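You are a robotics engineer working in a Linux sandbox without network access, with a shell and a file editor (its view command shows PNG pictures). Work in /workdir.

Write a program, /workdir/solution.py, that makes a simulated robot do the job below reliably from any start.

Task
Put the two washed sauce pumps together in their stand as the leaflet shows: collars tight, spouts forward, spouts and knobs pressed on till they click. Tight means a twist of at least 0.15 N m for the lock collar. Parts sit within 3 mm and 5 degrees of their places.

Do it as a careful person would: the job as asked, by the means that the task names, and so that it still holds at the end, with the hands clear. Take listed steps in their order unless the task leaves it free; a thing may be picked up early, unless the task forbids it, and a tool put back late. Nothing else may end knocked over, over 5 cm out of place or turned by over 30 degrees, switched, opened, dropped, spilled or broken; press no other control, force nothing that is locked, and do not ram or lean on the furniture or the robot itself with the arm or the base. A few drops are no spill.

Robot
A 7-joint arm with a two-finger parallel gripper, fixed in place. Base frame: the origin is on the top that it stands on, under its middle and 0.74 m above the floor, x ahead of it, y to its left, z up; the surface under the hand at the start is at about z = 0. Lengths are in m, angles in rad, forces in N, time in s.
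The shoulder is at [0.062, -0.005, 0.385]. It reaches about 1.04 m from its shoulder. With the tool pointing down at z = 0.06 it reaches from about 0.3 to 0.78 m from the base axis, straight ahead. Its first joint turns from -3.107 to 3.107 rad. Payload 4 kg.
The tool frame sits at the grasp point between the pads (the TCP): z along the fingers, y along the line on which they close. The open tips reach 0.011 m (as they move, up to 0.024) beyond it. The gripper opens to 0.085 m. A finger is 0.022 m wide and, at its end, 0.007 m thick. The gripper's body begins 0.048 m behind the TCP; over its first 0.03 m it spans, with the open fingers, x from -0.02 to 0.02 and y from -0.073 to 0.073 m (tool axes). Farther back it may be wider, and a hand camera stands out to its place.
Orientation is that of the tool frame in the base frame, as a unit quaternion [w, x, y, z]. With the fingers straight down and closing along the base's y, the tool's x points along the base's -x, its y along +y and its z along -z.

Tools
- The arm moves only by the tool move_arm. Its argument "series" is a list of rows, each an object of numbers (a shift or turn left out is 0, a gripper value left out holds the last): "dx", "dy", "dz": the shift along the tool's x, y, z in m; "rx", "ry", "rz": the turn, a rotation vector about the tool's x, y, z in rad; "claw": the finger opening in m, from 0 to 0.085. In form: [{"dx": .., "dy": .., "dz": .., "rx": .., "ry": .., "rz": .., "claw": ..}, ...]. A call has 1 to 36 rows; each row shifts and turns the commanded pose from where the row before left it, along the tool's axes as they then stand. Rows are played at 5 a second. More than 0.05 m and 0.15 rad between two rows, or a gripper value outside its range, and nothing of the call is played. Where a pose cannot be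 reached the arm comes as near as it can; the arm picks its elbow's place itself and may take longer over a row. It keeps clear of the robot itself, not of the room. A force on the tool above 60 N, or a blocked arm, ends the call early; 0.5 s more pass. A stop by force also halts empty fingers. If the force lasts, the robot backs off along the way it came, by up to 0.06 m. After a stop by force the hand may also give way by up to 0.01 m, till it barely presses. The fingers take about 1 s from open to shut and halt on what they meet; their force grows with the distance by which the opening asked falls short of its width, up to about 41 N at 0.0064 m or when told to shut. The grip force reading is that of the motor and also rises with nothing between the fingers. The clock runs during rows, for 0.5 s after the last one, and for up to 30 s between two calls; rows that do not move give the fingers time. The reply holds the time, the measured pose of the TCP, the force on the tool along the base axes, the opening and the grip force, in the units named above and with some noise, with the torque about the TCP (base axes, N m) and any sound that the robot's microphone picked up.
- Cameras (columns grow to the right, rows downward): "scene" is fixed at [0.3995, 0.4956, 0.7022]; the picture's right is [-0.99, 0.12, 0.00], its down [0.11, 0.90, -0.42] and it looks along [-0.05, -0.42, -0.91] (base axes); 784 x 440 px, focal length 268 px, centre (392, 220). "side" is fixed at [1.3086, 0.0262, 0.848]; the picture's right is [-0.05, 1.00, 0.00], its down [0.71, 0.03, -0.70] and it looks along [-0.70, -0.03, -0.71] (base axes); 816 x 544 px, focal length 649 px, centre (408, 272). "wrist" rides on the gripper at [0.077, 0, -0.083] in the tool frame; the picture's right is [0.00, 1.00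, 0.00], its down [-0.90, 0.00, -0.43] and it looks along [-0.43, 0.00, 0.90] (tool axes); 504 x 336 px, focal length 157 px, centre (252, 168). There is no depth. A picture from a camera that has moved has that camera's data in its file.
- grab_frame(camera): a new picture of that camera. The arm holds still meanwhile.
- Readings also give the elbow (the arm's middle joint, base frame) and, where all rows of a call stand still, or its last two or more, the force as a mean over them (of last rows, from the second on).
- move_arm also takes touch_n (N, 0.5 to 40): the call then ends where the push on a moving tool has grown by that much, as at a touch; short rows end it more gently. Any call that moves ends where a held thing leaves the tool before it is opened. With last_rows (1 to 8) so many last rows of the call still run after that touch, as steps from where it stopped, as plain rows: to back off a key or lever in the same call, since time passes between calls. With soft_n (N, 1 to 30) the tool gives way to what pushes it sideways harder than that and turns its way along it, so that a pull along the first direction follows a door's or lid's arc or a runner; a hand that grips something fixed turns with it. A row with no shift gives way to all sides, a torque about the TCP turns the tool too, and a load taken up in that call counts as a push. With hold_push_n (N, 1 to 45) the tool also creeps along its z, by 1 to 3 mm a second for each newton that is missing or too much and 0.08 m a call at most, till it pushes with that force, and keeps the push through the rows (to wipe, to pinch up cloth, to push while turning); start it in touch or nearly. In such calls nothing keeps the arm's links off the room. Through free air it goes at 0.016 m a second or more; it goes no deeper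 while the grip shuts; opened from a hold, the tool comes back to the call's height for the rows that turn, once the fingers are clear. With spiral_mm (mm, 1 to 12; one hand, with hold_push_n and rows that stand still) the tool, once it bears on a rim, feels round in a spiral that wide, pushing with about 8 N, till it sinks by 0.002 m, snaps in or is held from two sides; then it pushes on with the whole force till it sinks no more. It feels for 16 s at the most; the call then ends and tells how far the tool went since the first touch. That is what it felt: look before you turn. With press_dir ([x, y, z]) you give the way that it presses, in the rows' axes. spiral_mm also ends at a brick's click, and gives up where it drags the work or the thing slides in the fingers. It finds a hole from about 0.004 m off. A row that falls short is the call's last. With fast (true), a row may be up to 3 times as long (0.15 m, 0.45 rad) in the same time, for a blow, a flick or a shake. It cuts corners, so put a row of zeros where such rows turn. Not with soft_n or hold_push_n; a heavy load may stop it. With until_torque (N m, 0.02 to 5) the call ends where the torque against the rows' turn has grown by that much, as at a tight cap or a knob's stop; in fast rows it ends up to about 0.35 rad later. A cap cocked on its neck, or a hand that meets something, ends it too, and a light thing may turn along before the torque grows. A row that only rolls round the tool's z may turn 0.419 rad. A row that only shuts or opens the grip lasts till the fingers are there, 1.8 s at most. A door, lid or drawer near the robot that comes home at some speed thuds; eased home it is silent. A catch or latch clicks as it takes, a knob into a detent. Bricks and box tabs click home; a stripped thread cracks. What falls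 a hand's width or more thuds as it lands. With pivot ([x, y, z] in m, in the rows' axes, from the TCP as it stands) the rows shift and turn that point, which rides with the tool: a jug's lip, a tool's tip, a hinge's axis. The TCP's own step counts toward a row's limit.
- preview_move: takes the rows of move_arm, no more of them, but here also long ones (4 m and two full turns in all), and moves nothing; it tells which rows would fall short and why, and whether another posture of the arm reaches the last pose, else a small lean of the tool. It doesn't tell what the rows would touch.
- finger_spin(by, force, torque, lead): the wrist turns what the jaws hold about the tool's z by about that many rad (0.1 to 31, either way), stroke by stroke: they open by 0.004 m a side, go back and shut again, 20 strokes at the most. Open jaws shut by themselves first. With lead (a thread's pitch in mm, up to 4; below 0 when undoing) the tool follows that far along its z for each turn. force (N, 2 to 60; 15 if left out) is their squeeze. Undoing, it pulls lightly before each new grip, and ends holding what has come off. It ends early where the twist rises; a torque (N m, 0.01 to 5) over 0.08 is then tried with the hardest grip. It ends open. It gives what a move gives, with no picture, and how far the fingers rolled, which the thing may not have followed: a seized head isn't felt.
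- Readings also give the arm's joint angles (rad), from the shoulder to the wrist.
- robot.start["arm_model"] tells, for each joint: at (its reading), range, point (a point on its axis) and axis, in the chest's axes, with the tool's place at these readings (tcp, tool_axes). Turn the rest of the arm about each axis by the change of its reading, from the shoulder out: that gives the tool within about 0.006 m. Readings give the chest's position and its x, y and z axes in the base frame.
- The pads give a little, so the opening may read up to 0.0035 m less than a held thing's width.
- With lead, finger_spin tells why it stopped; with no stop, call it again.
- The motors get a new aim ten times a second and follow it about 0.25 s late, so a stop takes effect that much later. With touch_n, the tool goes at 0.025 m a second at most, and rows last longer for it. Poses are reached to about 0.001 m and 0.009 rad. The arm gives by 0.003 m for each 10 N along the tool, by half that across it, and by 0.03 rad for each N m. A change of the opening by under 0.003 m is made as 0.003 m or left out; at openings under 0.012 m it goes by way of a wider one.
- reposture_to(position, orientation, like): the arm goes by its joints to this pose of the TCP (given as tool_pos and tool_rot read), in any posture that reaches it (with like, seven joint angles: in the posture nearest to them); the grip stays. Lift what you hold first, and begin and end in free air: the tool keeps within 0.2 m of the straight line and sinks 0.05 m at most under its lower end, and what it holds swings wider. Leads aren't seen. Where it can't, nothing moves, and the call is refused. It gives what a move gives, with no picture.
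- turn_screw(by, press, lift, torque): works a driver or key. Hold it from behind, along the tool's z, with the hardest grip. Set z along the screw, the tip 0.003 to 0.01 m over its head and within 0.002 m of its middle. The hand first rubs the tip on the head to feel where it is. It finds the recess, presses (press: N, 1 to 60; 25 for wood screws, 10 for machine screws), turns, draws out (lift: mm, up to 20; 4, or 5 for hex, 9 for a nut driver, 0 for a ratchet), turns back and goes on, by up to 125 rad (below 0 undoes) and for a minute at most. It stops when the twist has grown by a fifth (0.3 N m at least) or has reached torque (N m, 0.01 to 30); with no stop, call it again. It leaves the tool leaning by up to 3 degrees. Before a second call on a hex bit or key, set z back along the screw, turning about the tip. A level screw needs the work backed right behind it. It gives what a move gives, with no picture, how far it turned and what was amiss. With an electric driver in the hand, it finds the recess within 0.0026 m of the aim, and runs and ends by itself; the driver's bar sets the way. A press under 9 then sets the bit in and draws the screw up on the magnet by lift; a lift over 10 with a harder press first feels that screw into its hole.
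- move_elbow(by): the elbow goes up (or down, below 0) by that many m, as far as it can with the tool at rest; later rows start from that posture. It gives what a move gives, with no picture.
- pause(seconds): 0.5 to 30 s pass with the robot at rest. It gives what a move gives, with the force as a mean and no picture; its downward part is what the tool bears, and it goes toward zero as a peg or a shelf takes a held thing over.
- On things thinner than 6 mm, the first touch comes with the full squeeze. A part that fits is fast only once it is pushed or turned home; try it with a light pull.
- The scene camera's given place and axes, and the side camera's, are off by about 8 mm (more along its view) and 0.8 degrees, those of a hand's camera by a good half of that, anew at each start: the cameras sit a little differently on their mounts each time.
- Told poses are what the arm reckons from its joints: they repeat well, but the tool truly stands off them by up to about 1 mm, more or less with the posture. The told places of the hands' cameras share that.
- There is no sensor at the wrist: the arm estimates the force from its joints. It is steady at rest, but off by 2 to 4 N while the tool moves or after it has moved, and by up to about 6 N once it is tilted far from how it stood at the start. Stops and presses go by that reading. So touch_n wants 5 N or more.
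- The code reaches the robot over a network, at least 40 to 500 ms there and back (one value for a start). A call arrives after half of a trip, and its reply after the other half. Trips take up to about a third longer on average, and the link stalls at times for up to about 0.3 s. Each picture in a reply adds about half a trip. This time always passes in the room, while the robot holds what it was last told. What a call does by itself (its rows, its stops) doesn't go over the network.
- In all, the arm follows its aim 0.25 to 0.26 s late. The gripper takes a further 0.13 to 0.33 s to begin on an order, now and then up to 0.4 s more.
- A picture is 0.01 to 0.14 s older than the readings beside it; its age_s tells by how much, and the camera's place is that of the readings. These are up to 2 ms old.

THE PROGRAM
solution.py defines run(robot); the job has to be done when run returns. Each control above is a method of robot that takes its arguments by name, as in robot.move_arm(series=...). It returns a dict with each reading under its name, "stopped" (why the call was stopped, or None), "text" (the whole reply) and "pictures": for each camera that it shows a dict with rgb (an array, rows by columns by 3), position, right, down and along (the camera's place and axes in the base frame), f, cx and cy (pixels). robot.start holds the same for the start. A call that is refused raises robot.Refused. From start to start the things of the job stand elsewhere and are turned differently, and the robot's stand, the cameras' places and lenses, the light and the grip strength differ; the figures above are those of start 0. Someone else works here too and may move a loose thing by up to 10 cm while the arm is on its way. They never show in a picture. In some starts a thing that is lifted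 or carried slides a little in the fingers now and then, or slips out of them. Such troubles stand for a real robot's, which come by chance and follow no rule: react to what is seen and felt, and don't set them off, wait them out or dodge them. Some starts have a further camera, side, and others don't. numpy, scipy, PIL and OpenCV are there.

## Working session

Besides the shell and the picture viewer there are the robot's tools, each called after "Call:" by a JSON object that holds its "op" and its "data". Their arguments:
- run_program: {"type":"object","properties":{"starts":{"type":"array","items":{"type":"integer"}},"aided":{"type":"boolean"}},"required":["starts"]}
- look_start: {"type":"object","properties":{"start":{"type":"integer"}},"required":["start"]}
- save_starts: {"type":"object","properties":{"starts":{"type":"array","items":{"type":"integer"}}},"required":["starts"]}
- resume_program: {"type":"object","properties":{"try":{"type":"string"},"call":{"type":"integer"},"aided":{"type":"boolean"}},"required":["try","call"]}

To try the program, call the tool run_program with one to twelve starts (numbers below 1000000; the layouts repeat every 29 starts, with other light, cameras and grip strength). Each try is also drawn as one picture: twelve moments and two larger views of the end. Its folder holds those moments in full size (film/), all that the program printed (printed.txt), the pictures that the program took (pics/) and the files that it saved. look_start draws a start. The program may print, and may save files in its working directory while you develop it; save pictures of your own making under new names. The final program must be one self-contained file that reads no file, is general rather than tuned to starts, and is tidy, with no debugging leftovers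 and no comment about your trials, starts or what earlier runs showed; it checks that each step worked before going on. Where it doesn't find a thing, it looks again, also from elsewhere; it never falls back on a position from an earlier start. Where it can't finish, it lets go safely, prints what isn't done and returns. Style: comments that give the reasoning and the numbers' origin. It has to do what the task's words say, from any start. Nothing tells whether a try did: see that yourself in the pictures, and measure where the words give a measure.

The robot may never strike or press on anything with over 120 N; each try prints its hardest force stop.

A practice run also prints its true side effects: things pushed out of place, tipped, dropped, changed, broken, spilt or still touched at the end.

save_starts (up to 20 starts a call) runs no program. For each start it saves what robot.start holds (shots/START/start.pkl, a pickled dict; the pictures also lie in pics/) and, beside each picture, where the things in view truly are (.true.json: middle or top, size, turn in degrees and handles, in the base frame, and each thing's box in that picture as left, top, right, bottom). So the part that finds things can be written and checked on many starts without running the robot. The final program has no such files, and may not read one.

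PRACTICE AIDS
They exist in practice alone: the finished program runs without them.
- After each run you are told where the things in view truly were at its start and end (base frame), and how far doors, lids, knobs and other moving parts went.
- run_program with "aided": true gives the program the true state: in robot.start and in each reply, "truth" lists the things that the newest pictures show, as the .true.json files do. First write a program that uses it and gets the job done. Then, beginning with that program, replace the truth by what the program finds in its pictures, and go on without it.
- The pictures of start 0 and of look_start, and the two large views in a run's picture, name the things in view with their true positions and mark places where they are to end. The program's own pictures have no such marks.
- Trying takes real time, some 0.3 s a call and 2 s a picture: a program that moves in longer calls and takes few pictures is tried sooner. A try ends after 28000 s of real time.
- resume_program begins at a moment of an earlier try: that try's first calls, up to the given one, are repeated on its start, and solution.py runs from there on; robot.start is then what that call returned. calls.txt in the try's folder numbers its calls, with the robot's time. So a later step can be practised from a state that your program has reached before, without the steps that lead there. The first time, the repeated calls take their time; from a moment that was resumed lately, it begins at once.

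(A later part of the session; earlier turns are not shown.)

```bash
cd /workdir && ls runs | tail -20 && cat runs/041_start1001/printed.txt && tail -120 runs/041_start1001/log.txt
```

```text
039_start215
039_start218
039_start228
039_start230
039_start231
040_start1000
040_start1001
040_start1002
040_start1003
040_start1004
040_start1005
040_start1006
040_start1007
041_start1001
041_start1002
041_start1003
041_start1007
041_start229
041_start232
041_start240
Trying again, as the part slipped out of the fingers.
Trying again, as the part slipped out of the fingers.
Trying again, as the part slipped out of the fingers.
Trying again, as no spout was found.
Stopped, as no spout was found. Not done: spout forward and pressed on (yellow knob pump), centred at the end (red knob pump), centred at the end (yellow knob pump).
 521  662 p98  measured cover [515.4 30.9 80.4] y46 t0.2 err[0.4 0.9 -0.6] off[0.9 -0.5]
 521  662 p98  accept plunger [503.0 17.9 122.5] y90 t0.4 err[0.0 0.9 -0.5] rel [-0.4 -0.1 0.6]  b0.36
 521  662 p98 == collar in place red  real 710
 529  668 p100  seen collar [380.2 145.1 17.0] y107 t0.0 err[0.2 1.1 -0.0] b0.72
 531  672 p100  plan 0.0 w43 lean 0/1 open 65/55 -> cover
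 539  683 p101  took collar [380.4 145.0 17.0] y-178 t0.0 err[0.4 1.0 -0.0] moved [0.2 -0.1 -0.0] w42.9
 539  683 p101  way 27 foot [52, 52, 62, 112, 162, 202, 217, 217, 225]
 543  688 p102  inhand collar [582.1 -27.9 233.2] y61 t0.9 err[0.1 0.1 -0.8] d [-0.1 0.0 0.4] [ 0.   0.2 -0. ] s0.55
 543  688 p102  aim mouth [-0.1 -0.1 64.1] seat [0.6 -0.7 0.1]
 559  706 p102  short 0.1 off [-1.1 -1.7]
 567  715 p104  measured cover [582.6 -36.9 80.6] y46 t0.6 err[0.6 0.1 -0.4] off[-0.0 0.1]
 567  715 p104  accept collar [570.0 -49.5 135.2] y61 t1.4 err[1.0 0.5 -0.8] rel [-0.5 0.2 -0.5]  b0.76
 567  715 p104 == collar tight red  real 767
 583  802 p106  measured cover [582.1 -35.0 80.8] y45 t0.5 err[0.1 -0.0 -0.2] off[0.9 1.8]
 583  802 p106  collar high -0.5
 583  802 p106 == centred red  real 895
 585  806 p106  plan 0.8 w62 lean 16/16 open 84/74 -> cover
 601  823 p108  measured cover [582.5 -37.5 80.9] y45 t0.0 err[0.5 0.5 -0.1] off[-0.0 -0.2]
 601  823 p108 == collar in place yel  real 917
 609  831 p110  seen collar [419.9 217.8 17.0] y-136 t0.0 err[0.9 0.8 -0.0] b0.71
 611  834 p110  plan 0.0 w43 lean 0/0 open 65/55 -> cover
 617  843 p111  took collar [419.5 217.8 17.0] y-61 t0.0 err[0.5 0.8 -0.0] moved [-0.4 0.0 -0.0] w41.5
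 617  843 p111  way 37 foot [53, 53, 53, 53, 98, 113, 143, 218, 225]
 621  850 p112  inhand collar [501.8 38.7 233.7] y91 t0.5 err[0.8 0.7 -0.3] d [-0.5 -0.0 0.3] [0.  0.5 0. ] s0.63
 621  850 p112  aim mouth [0.5 -0.4 64.0] seat [0.2 -0.2 -0.0]
 627  860 p112  short 0.4 off [0.7 -0.3]
 635  868 p114  measured cover [516.3 30.6 80.4] y46 t0.1 err[0.3 0.6 -0.6] off[1.3 -1.3]
 635  868 p114  accept collar [503.6 17.6 135.3] y90 t1.3 err[0.6 0.6 -0.7] rel [-0.3 -0.1 -0.1]  b0.75
 635  868 p114 == collar tight yel  real 962
 651  956 p116  measured cover [514.9 32.6 80.5] y46 t0.1 err[0.9 0.6 -0.5] off[1.7 1.2]
 651  956 p116  collar high 0.2
 651  956 p116 == centred yel  real 1098
 653  960 p116  plan 0.8 w62 lean 15/15 open 84/74 -> cover
 668  977 p118  measured cover [514.4 31.0 80.8] y45 t0.0 err[0.4 0.0 -0.2] off[0.2 0.5]
 668  977 p118 == ring in place red  real 1119
 676  987 p120  seen ring [666.0 32.2 8.0] y-160 t0.0 err[1.0 0.2 -0.0] b0.61
 678  990 p120  plan 0.8 w24 lean 15/15 open 46/36 -> cover
 686 1000 p121  took ring [665.7 32.2 8.0] y80 t0.0 err[0.7 0.2 -0.0] moved [-0.2 0.0 -0.0] w24.1
 686 1000 p121  way 17 foot [45, 90, 135, 150, 160, 190, 210, 225, 225]
 690 1003 p122  inhand ring [572.3 -39.7 233.2] y75 t0.2 err[0.3 0.3 0.2] d [-0.1 0.0 0.1] [ 0.   0.1 -0. ] s0.44
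 690 1003 p122  aim mouth [0.5 -0.7 50.1] seat [1.7 -0.9 0.1]
 696 1012 p122  short -0.3 off [-0.3 0.2]
 704 1021 p124  measured cover [582.7 -37.5 81.0] y46 t0.0 err[0.7 0.5 0.0] off[0.1 -0.3]
 704 1021 p124  accept ring [569.9 -50.2 146.9] y75 t0.1 err[-0.1 -0.2 -2.1] rel [-0.0 0.3 -2.0]  b0.68
 704 1021 p124 == ring in place yel  real 1156
 712 1028 p126  seen ring [595.5 187.4 8.0] y46 t0.0 err[0.5 0.4 -0.0] b0.68
 714 1031 p126  plan 0.2 w24 lean 0/0 open 46/36 -> cover
 722 1041 p127  took ring [595.6 187.3 8.0] y121 t0.0 err[0.6 0.3 -0.0] moved [0.1 -0.0 -0.0] w23.5
 722 1041 p127  way 23 foot [44, 59, 104, 127, 149, 164, 209, 217, 225]
 726 1044 p128  inhand ring [500.8 18.4 233.9] y90 t0.0 err[0.8 0.4 -0.1] d [0.1 -0.0 0.1] [0.  0.1 0. ] s0.58
 726 1044 p128  aim mouth [0.5 0.1 50.0] seat [0.2 0.1 -0.0]
 731 1052 p128  short 0.1 off [0.2 0.2]
 739 1060 p130  measured cover [514.5 31.3 80.7] y45 t0.1 err[0.5 0.3 -0.3] off[0.4 0.6]
 739 1060 p130  accept ring [501.9 19.1 147.7] y90 t0.5 err[0.9 0.1 -1.3] rel [0.5 0.2 -1.0]  b0.65
 739 1060 p130 == red knob in place red  real 1196
 747 1068 p132  seen red knob [367.8 269.7 21.0] y-113 t0.0 err[-0.2 0.7 -0.0] b0.83
 749 1070 p132  plan 0.0 w36 lean 0/0 open 58/48 -> cover
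 757 1079 p133  took red knob [367.8 269.6 21.0] y127 t0.0 err[-0.2 0.6 -0.0] moved [0.1 -0.0 -0.0] w35.7
 757 1079 p133  way 36 foot [52, 52, 52, 67, 127, 150, 172, 217, 225]
 761 1084 p134  inhand red knob [574.5 -42.3 238.8] y61 t0.2 err[0.5 0.7 -0.2] d [0.0 0.0 0.1] [ 0. -0. -0.] s0.58
 761 1084 p134  aim mouth [0.1 0.3 8.1] seat [1.2 -0.6 0.1]
 772 1096 p134  short 0.6 off [-0.3 -0.4]
 780 1104 p136  measured cover [583.0 -37.2 81.0] y45 t0.0 err[1.0 0.8 0.0] off[0.5 -0.3]
 780 1104 p136  accept red knob [569.7 -50.0 195.9] y61 t0.1 err[0.7 -0.0 -0.1] rel [-0.5 0.4 -0.1]  b0.78
 780 1104 p136 == knob pressed on red  real 1239
 787 1113 p136 HEARD snap
 791 1117 p136 == yellow knob in place yel  real 1263
 799 1124 p138  seen yellow knob [457.6 163.8 21.0] y-41 t0.0 b0.84
 801 1127 p138  plan 0.0 w36 lean 0/0 open 58/48 -> cover
 809 1136 p139  took yellow knob [457.6 164.0 21.0] y-176 t0.0 moved [-0.0 0.2 -0.0] w35.7
 809 1136 p139  way 21 foot [52, 52, 52, 70, 127, 157, 202, 217, 225]
 813 1142 p140  inhand yellow knob [502.9 28.5 238.6] y90 t0.3 d [-0.1 -0.0 0.0] [ 0. -0. -0.] s0.51
 813 1142 p140  aim mouth [0.1 -0.3 8.0] seat [0.2 -0.3 -0.0]
 822 1151 p140  short 0.7 off [-0.1 0.2]
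 830 1159 p142  measured cover [514.6 31.2 80.7] y45 t0.1 err[0.6 0.2 -0.3] off[0.5 0.5]
 830 1159 p142  accept yellow knob [501.6 18.6 196.2] y89 t0.4 rel [-0.2 0.3 0.6]  b0.77
 830 1159 p142 == knob pressed on yel  real 1303
 838 1169 p142 HEARD snap
 842 1173 p142 == valve in place red  real 1330
 850 1181 p144  seen valve [654.7 100.4 11.0] y-0 t0.0 err[0.7 0.4 -0.0] b0.77
 852 1188 p144  plan 2.6 w14 lean 0/0 open 36/26 -> cover
 860 1198 p145  took valve [654.6 100.2 11.0] y150 t0.0 err[0.6 0.2 -0.0] moved [-0.0 -0.0 -0.0] w13.3
 860 1198 p145  way 18 foot [44, 59, 89, 104, 134, 149, 179, 194, 163]
 864 1203 p146  inhand valve [607.1 -14.3 174.2] y75 t0.2 err[1.1 0.7 0.2] d [-0.3 0.0 -0.0] [ 0.  -0.1 -0. ] s0.41
 864 1203 p146  aim mouth [0.5 -0.5 8.9] seat [0.5 -0.5 -0.1]
 874 1214 p146  short -1.3 off [0.3 0.5]
 885 1226 p148  measured cover [584.0 -37.6 80.9] y45 t0.0 err[1.0 0.4 -0.1] off[0.9 -1.3]
 885 1226 p148  accept valve [607.9 -13.8 131.3] y75 t0.3 err[0.9 0.2 0.3] rel [0.8 -0.3 0.5]  b0.71
 885 1226 p148 == valve in place yel  real 1401
 893 1234 p150  seen valve [338.5 17.5 19.0] y68 t0.0 err[0.5 0.5 0.0] b0.68
 895 1242 p150  plan 3.0 w14 lean 0/0 open 36/26 -> cover
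 902 1252 p151  took valve [338.7 17.7 19.0] y83 t0.0 err[0.7 0.7 0.0] moved [0.2 0.1 0.0] w13.3
 902 1252 p151  way 20 foot [54, 84, 124, 174, 189, 219, 219, 200, 163]
 906 1256 p152  inhand valve [540.9 64.3 173.4] y75 t0.4 err[0.9 0.3 -0.6] d [0.1 -0.0 0.1] [ 0.  -0.1  0. ] s0.42
 906 1256 p152  aim mouth [0.1 -0.1 9.0] seat [0.1 -0.1 -0.0]
 917 1267 p152  short -0.8 off [0.5 -0.4]
 928 1280 p154  measured cover [515.0 31.0 80.4] y45 t0.1 err[1.0 -0.0 -0.6] off[0.6 0.1]
 928 1280 p154  accept valve [539.6 54.1 131.4] y74 t0.4 err[0.6 1.1 0.4] rel [0.7 -0.9 1.1]  b0.69
 928 1280 p154 == spout forward and pressed on red  real 1473
 936 1287 p156  seen spout [284.1 133.9 38.5] y45 t0.5 err[0.1 0.9 -1.5] b0.53
 938 1297 p156  plan 0.8 w11 lean 15/15 open 33/23 -> cover
 946 1307 p157  took spout [284.0 133.7 38.5] y45 t0.5 err[-0.0 0.7 -1.5] moved [-0.2 -0.2 0.0] w10.7
 946 1307 p157  way 34 foot [52, 52, 52, 92, 142, 217, 233, 233, 176]
 950 1312 p158  inhand spout [623.1 2.8 209.1] y45 t0.3 err[-0.9 -0.2 -0.9] d [-0.3 -0.0 -0.1] [-0.   0.1 -0. ] s0.43
 950 1312 p158  aim mouth [0.1 0.5 21.0] seat [0.1 0.5 0.0]
 955 1318 p158  short 0.1 off [-0.3 -0.2]
 956 1320 p158 HEARD snap
 968 1332 p160  measured cover [584.4 -37.2 80.9] y45 t0.0 err[0.4 0.8 -0.1] off[1.5 -1.3]
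 968 1332 p160  accept spout [624.8 2.9 150.6] y44 t1.2 err[-0.2 -0.1 -1.4] rel [-0.1 -0.7 -0.9] -1.0 b0.56
 968 1332 p160 == spout forward and pressed on yel  real 1548
 976 1342 p162  seen spout [186.1 37.7 13.1] y136 t107.7 b0.58
 978 1355 p162  plan 15.2 w30 lean 33/75 open 52/42 -> cover rest t0
 986 1365 p163  took spout [185.9 37.9 13.1] y136 t107.7 moved [-0.2 0.2 0.0] w29.9
 986 1365 p163  way 42 foot [45, 57, 53, 71, 142, 215, 243, 251, 176]
 988 1366 p163 RECOVER the part slipped out of the fingers
1085 1506 p187 !! hunt no spout was found
1085 1506 p187 RECOVER no spout was found
1181 1663 p211 !! hunt no spout was found
1181 1663 p211 RECOVER no spout was found
1183 1692 p211 end real 1921
```

```bash
cd /workdir && cat dev/dbg.py && cat dev/trace.py && wc -l src/*.py
```

```text
from sol import *
from vlib import montage,truth,load_start
import pickle,glob,json
from PIL import Image
def crop(v,things=(),X=None,rad=0.06,out=300,others=(),hand_too=False):
    h_,w_=v.image.shape[:2]
    if X is None: s=out/h_; o0=np.zeros(2); size=(int(w_*s),out)
    else:
        u=v.project(np.array(X)); h=rad*v.f/max(apply(inv(v.T),X)[2],0.02); s=out/(2*h); o0=u-h; size=(out,out)
    src=v.image*(0.5+0.5*v.clear()[...,None]) if hand_too else v.image
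    im=cv2.warpAffine(src,np.array([[s,0,-o0[0]*s],[0,s,-o0[1]*s]]),size,flags=cv2.INTER_CUBIC).clip(0,255).astype(np.uint8)
    for t in things:
        for tr in traces(t,[v],others):
            tr.locate()
            for p in (tr.pixels-o0)*s: cv2.circle(im,(int(p[0]*16),int(p[1]*16)),12,(255,0,255),-1,cv2.LINE_AA,4)
    return im
def tpose(st): return pose(st['tool_pos'],Rotation.from_quat(np.roll(st['tool_rot'],-1)).as_matrix())
N=pose((0.077,0,-0.083),np.array([[0,1,0],[-0.9027,0,-0.4303],[-0.4303,0,0.9027]]).T)
def old_views(run,mount):
    S=pickle.load(open(f'/workdir/runs/{run}/shots.pkl','rb'))
    return [View(s['pictures']['wrist'],mount,tpose(s['state']),s['state']['gripper_width']) if 'wrist' in s['pictures'] else None for s in S],S
def show(t): return '%s %s yaw %.1f tilt %.1f'%(t.kind.name,np.round(t.middle*1000,1),yaw_of(t.T)/DEG,tilt_of(t.T)/DEG)

def survey_log(run,mount=None):
    """views of a Spy log"""
    s,l=pickle.load(open(f'/workdir/runs/{run}/log.pkl','rb'))
    mount=np.zeros(6) if mount is None else mount
    st=s; V=[]; tr=[]
    for n,k,o in l:
        if 'tool_pos' in o and n!='preview_move': st=o
        if n=='grab_frame' and 'wrist' in o['pictures']:
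            V.append(View(o['pictures']['wrist'],tpose(st)@N,mount,tpose(st),st['gripper_width'])); tr.append(o.get('truth'))
    return s,V,tr
KINDS={k.name:k for k in list(KIT)+[STAND,LEAFLET,PEDESTAL,JAR_MAT,PARTS_MAT,BLUE_MAT,SURROUNDINGS]}
def scene(st):
    return [Thing(KINDS[n],T) for n,T in pickle.load(open('/workdir/dev/scenes.pkl','rb'))[st]]
np.set_printoptions(suppress=True,linewidth=200)
class Run:
    """pictures of a traced run; numbers as in log.txt (p1 = first)"""
    def __init__(s,name): s.dir=glob.glob(f'/workdir/runs/{name}*')[0]; s.M=pickle.load(open(s.dir+'/meta.pkl','rb'))
    def view(s,p,mount=None):
        m=s.M[p-1]; v=View(dict(m['pic'],rgb=cv2.imdecode(m['png'],1)),m['tool']@m.get('lens',N),m['mount'] if mount is None else mount,m['tool'],m['width'])
        if m['held']: v.held=Thing(KINDS[m['held'][0]],m['tool']@m['held'][1])
        return v
    def things(s,p):
        out=[]
        for n,T,mo in s.M[p-1]['things']: out.append(Thing(KINDS[n],T)); out[-1].mounted=mo
        return out
    def truth(s,p,name=''): return [(t['name'],t['centre'],t.get('turn')) for t in s.M[p-1]['truth'] or [] if name in t['name']]
    def sheet(s,ps,path='/tmp/a.png',cols=3,out=336,X=None,rad=0.06,at=None,draw=True):
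        ims=[]
        for p in ps:
            v=s.view(p); T=s.things(at or p)
            ims.append(crop(v,[t for t in T if t.kind in KIT or t.kind is STAND]*draw+[v.held]*bool(v.held and draw),X,rad,out,T))
        montage(ims,cols,path,labels=[str(p) for p in ps])

import pickle,time,os,traceback
NAMES={'sauce jar':JAR,'pump cover':COVER,'valve ball':BALL,'pump plunger':PLUNGER,'lock collar':COLLAR,'portion ring':RING,'outlet valve':VALVE,'sauce spout':SPOUT,'ketchup knob':RED_KNOB,'mustard knob':YELLOW_KNOB}
G=dict(t=0,n=0,pic=0,t0=time.time(),truth=None,done=set(),room=None,meta=[],depth=0)
LOG=open('log.txt','w',buffering=1); CALLS=open('moves.txt','w',buffering=1)
def log(*a): print('%4d %4.0f p%d'%(G['n'],G['t'],G['pic']),*a,file=LOG)
def mm(v): return '['+' '.join('%.1f'%x for x in np.asarray(v)*1000)+']'
def lean_(T): return np.arccos(np.clip(-T[2,2],-1,1))/DEG
def show(t):
    o='%s %s y%.0f t%.1f'%(t.kind.name,mm(t.middle),yaw_of(t.T)/DEG,tilt_of(t.T)/DEG)
    c=t.middle
    d=[c-np.array(x['centre']) for x in G['truth'] or [] if NAMES.get(x['name']) is t.kind]
    return o+(' err'+mm(min(d,key=norm)) if d and min(map(norm,d))<0.03 else '')
class Spy:
    def __init__(s,r): s.r=r; s.start=r.start; s.Refused=r.Refused
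    def __getattr__(s,n):
        def f(**k):
            G['n']+=1
            out=getattr(s.r,n)(**k)
            if 't' in out: G['t']=out['t']
            if n=='grab_frame':
                G['pic']+=1; G['truth']=out.get('truth'); room=G['room']
                G['meta'].append(dict(n=G['n'],pic={a:b for a,b in out['pictures']['wrist'].items() if a!='rgb'},png=cv2.imencode('.png',out['pictures']['wrist']['rgb'])[1],tool=room.arm.T,lens=room.arm.lens,width=room.arm.width,mount=room.arm.mount.copy(),truth=G['truth'],
                    things=[(t.kind.name,t.T,t.mounted) for t in room.others()],held=room.held and (room.held.kind.name,room.in_hand)))
            elif n!='preview_move':
                print(G['n'],'%.1f'%G['t'],n,len(k.get('series',())),{a:b for a,b in k.items() if a not in('series','press_dir')} or '',mm(out['tool_pos']),'F',np.round(out['force'],1).tolist(),'M',np.round(out['torque'],2).tolist(),'w%.1f'%(out['gripper_width']*1000),'e',np.round(out['elbow'],2).tolist(),'j',np.round(out['joint angles'][3:],1).tolist(),out.get('heard') or '',(out['stopped'] or '')[:70],out.get('fingers rolled',''),file=CALLS)
                e=out['elbow']
                room=G['room']; S=room and room.of(SURROUNDINGS)
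                if S and (apply(inv(S[0].T),e)[0]<-0.52 or e[2]<0.36) and G['n']>G.get('el',-99)+15: log('ELBOW',mm(apply(inv(S[0].T),e)),np.round(out['joint angles'],1)); G['el']=G['n']
                if n=='move_elbow': log(' raised',mm(np.array(e)-G['e']),'tool',mm(np.array(out['tool_pos'])-room.arm.T[:3,3]))
                G['e']=np.array(e)
                if out.get('heard'): log('HEARD',out['heard'])
            elif 'would fall short' in out: print(G['n'],'preview',str(out['would fall short'])[:200],file=CALLS)
            return out
        return f
def wrap_(owner,name,after=None,before=None):
    f=owner[name] if isinstance(owner,dict) else getattr(owner,name)
    def g(*a,**k):
        if before: before(*a,**k)
        try: r=f(*a,**k)
        except Trouble as e:
            if not getattr(e,'told',0): log('!!',name,e); e.told=1
            raise
        if after: after(r,*a,**k)
        return r
    owner.__setitem__(name,g) if isinstance(owner,dict) else setattr(owner,name,g)
g_=globals()
def pdesc(p,*a):
    if p is None: return log(' no plan')
    log(' plan %.1f w%.0f lean %.0f/%.0f open %.0f/%.0f -> %s%s'%(p.cost,p.hold[2]*1000,lean_(p.tool),lean_(p.place.T@inv(p.part)@p.tool),p.opening*1000,p.release*1000,p.place.host.kind.name,' rest t%.0f'%(tilt_of(p.place.T)/DEG) if p.place.onward else ''))
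wrap_(g_,'inspect',lambda r,room,t:log(' seen',show(t),'b%.2f'%belief(t,t.views,room.others())))
wrap_(g_,'reach_for',pdesc)
def rdesc(w,start,goal,obs,width,load=None):
    if load and w and G['room'].held: z=[apply(T@load[1],load[0].points)[:,2].min() for T in w]; log(' way',len(w),'foot',[int(1000*z[int(k)]) for k in np.linspace(0,len(z)-1,min(9,len(z)))]) if max(z)>0.2 or len(w)>12 else 0
    if w is None: log(' no way')
wrap_(g_,'route',rdesc)
wrap_(g_,'take',lambda r,room,t,p,*a:log(' took',show(t),'moved',mm(t.middle-apply(p.part,t.kind.middle)),'w%.1f'%(room.arm.width*1000)))
def b_(room,view): G['ih']=room.in_hand
wrap_(g_,'measure_in_hand',lambda r,room,v:log(' inhand',show(room.held),'d',mm(apply(room.in_hand,room.held.kind.middle)-apply(G['ih'],room.held.kind.middle)),np.round(rotvec(room.in_hand[:3,:3]@G['ih'][:3,:3].T)/DEG,1),'s%.2f'%support(v.held,[v],room.others())[0]),b_)
wrap_(g_,'take_aim',lambda r,room,p:log(' aim mouth',mm((r[0]@room.in_hand-p.T)[:3,3]),'seat',mm((r[1]@room.in_hand-p.T)[:3,3])))
wrap_(g_,'work_in',lambda r,room,p,m,s:log(' short %.1f'%(r*1000),'off',mm((room.arm.T-s)[:2,3])))
wrap_(g_,'recover',None,lambda room,t:log('RECOVER',t))
wrap_(g_,'hunt',lambda r,room,k,h:log(' hunted',[show(t) for t in room.loose(k)]))
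wrap_(g_,'make_room',None,lambda room,t:log('MAKE ROOM'))
wrap_(Pump,'measure',lambda r,p:log(' measured',*[show(p.parts[k])+' off'+mm(apply(inv(p.stand.T@p.bay),p.parts[k].T[:3,3])[:2]) for k in (COVER,) if k in p.parts]))
wrap_(Pump,'accept',None,lambda p,t,o=None:log(' accept',show(t),'rel',mm(apply(inv(p.place(t.kind).T),t.T[:3,3])),'%.1f'%(yaw_of(inv(p.place(t.kind).T)@t.T)/DEG) if t.kind.turns else '','b%.2f'%belief(t,t.views,p.room.others(t)) if t.views else ''))
wrap_(Pump,'collar_height',lambda r,*a:log(' collar high %.1f'%(r*1000)))
ALL={k.name:k for k in list(KIT)+[STAND,LEAFLET,PEDESTAL,JAR_MAT,PARTS_MAT,BLUE_MAT,SURROUNDINGS]}
class Pk(pickle.Pickler):
    def persistent_id(s,o): return ('k',o.name) if isinstance(o,Kind) else ('r',0) if isinstance(o,Spy) else ('v',0) if isinstance(o,View) else None
class Upk(pickle.Unpickler):
    def persistent_load(s,p): return ALL[p[1]] if p[0]=='k' else G['robot'] if p[0]=='r' else None
def dump(room,action,tries):
    if 'pumps' not in G: return
    name=getattr(action,'func',action).__name__+' '+' '.join(a.name for a in getattr(action,'args',()) if isinstance(a,Kind))
    log('==',name,'real %.0f'%(time.time()-G['t0']))
    os.makedirs('state',exist_ok=True)
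    st=dict(things=[(id(t),t.kind,t.T,t.mounted,t.level) for t in room.things],mount=room.arm.mount,pumps=[(id(p.stand),p.bay,p.knob,{k:id(t) for k,t in p.parts.items()},p.offsets,set(G['done'])) for p in G['pumps']])
    Pk(open('state/%d.pkl'%G['n'],'wb')).dump(st)
wrap_(g_,'persevere',None,dump)
def before_asm(room,pumps): G['pumps']=pumps; log('survey',[k.name for k in missing_parts(room)],mm(room.arm.mount[:3]))
wrap_(g_,'assemble',None,before_asm)
wrap_(Room,'untangle',lambda r,room:log(' untangled',np.round(room.arm.angles,1)),lambda room:log('UNTANGLE',np.round(room.arm.angles,1)))
room_init=Room.__init__
def init(s,r): room_init(s,r); G['room']=s
Room.__init__=init
steps0=Pump.steps
def steps(p):
    def noted(name,action):
        def f(): action(); G['done'].add((p.knob.name,name))
        f.__name__=name+' '+p.knob.name[:3]; return f
    return [[(n,noted(n,a)) for n,a in some if (p.knob.name,n) not in G.get('skip',())] for some in steps0(p)]
Pump.steps=steps
real_run=run
RESUME=None
def run(robot):
    robot=G['robot']=Spy(robot)
    try:
        if RESUME:
            st=Upk(open(RESUME,'rb')).load(); room=Room(robot); room.floor=0; room.arm.mount[:]=st['mount']; by={}
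            for i,k,T,m,l in st['things']: by[i]=Thing(k,T); by[i].mounted,by[i].level=m,l
            room.things=list(by.values()); pumps=[]
            for s,bay,knob,parts,offs,done in st['pumps']:
                p=Pump(room,by[s],bay[1,3],knob); p.parts={k:by[i] for k,i in parts.items()}; p.offsets=offs; pumps.append(p); G['skip']=G.get('skip',set())|{d if isinstance(d,tuple) else (knob.name,d) for d in done}
            G['done']|=G['skip']; print(assemble(room,pumps))
        else: real_run(robot)
    except Exception: traceback.print_exc(file=LOG); raise
    finally: pickle.dump(G['meta'],open('meta.pkl','wb')); log('end real %.0f'%(time.time()-G['t0']))
   109 src/a_base.py
   168 src/b_shape.py
   306 src/c_models.py
   323 src/d_vision.py
   234 src/e_arm.py
   250 src/f_room.py
   350 src/g_find.py
   106 src/h_survey.py
   331 src/i_grasp.py
   390 src/j_handle.py
   402 src/k_job.py
  2969 total
```

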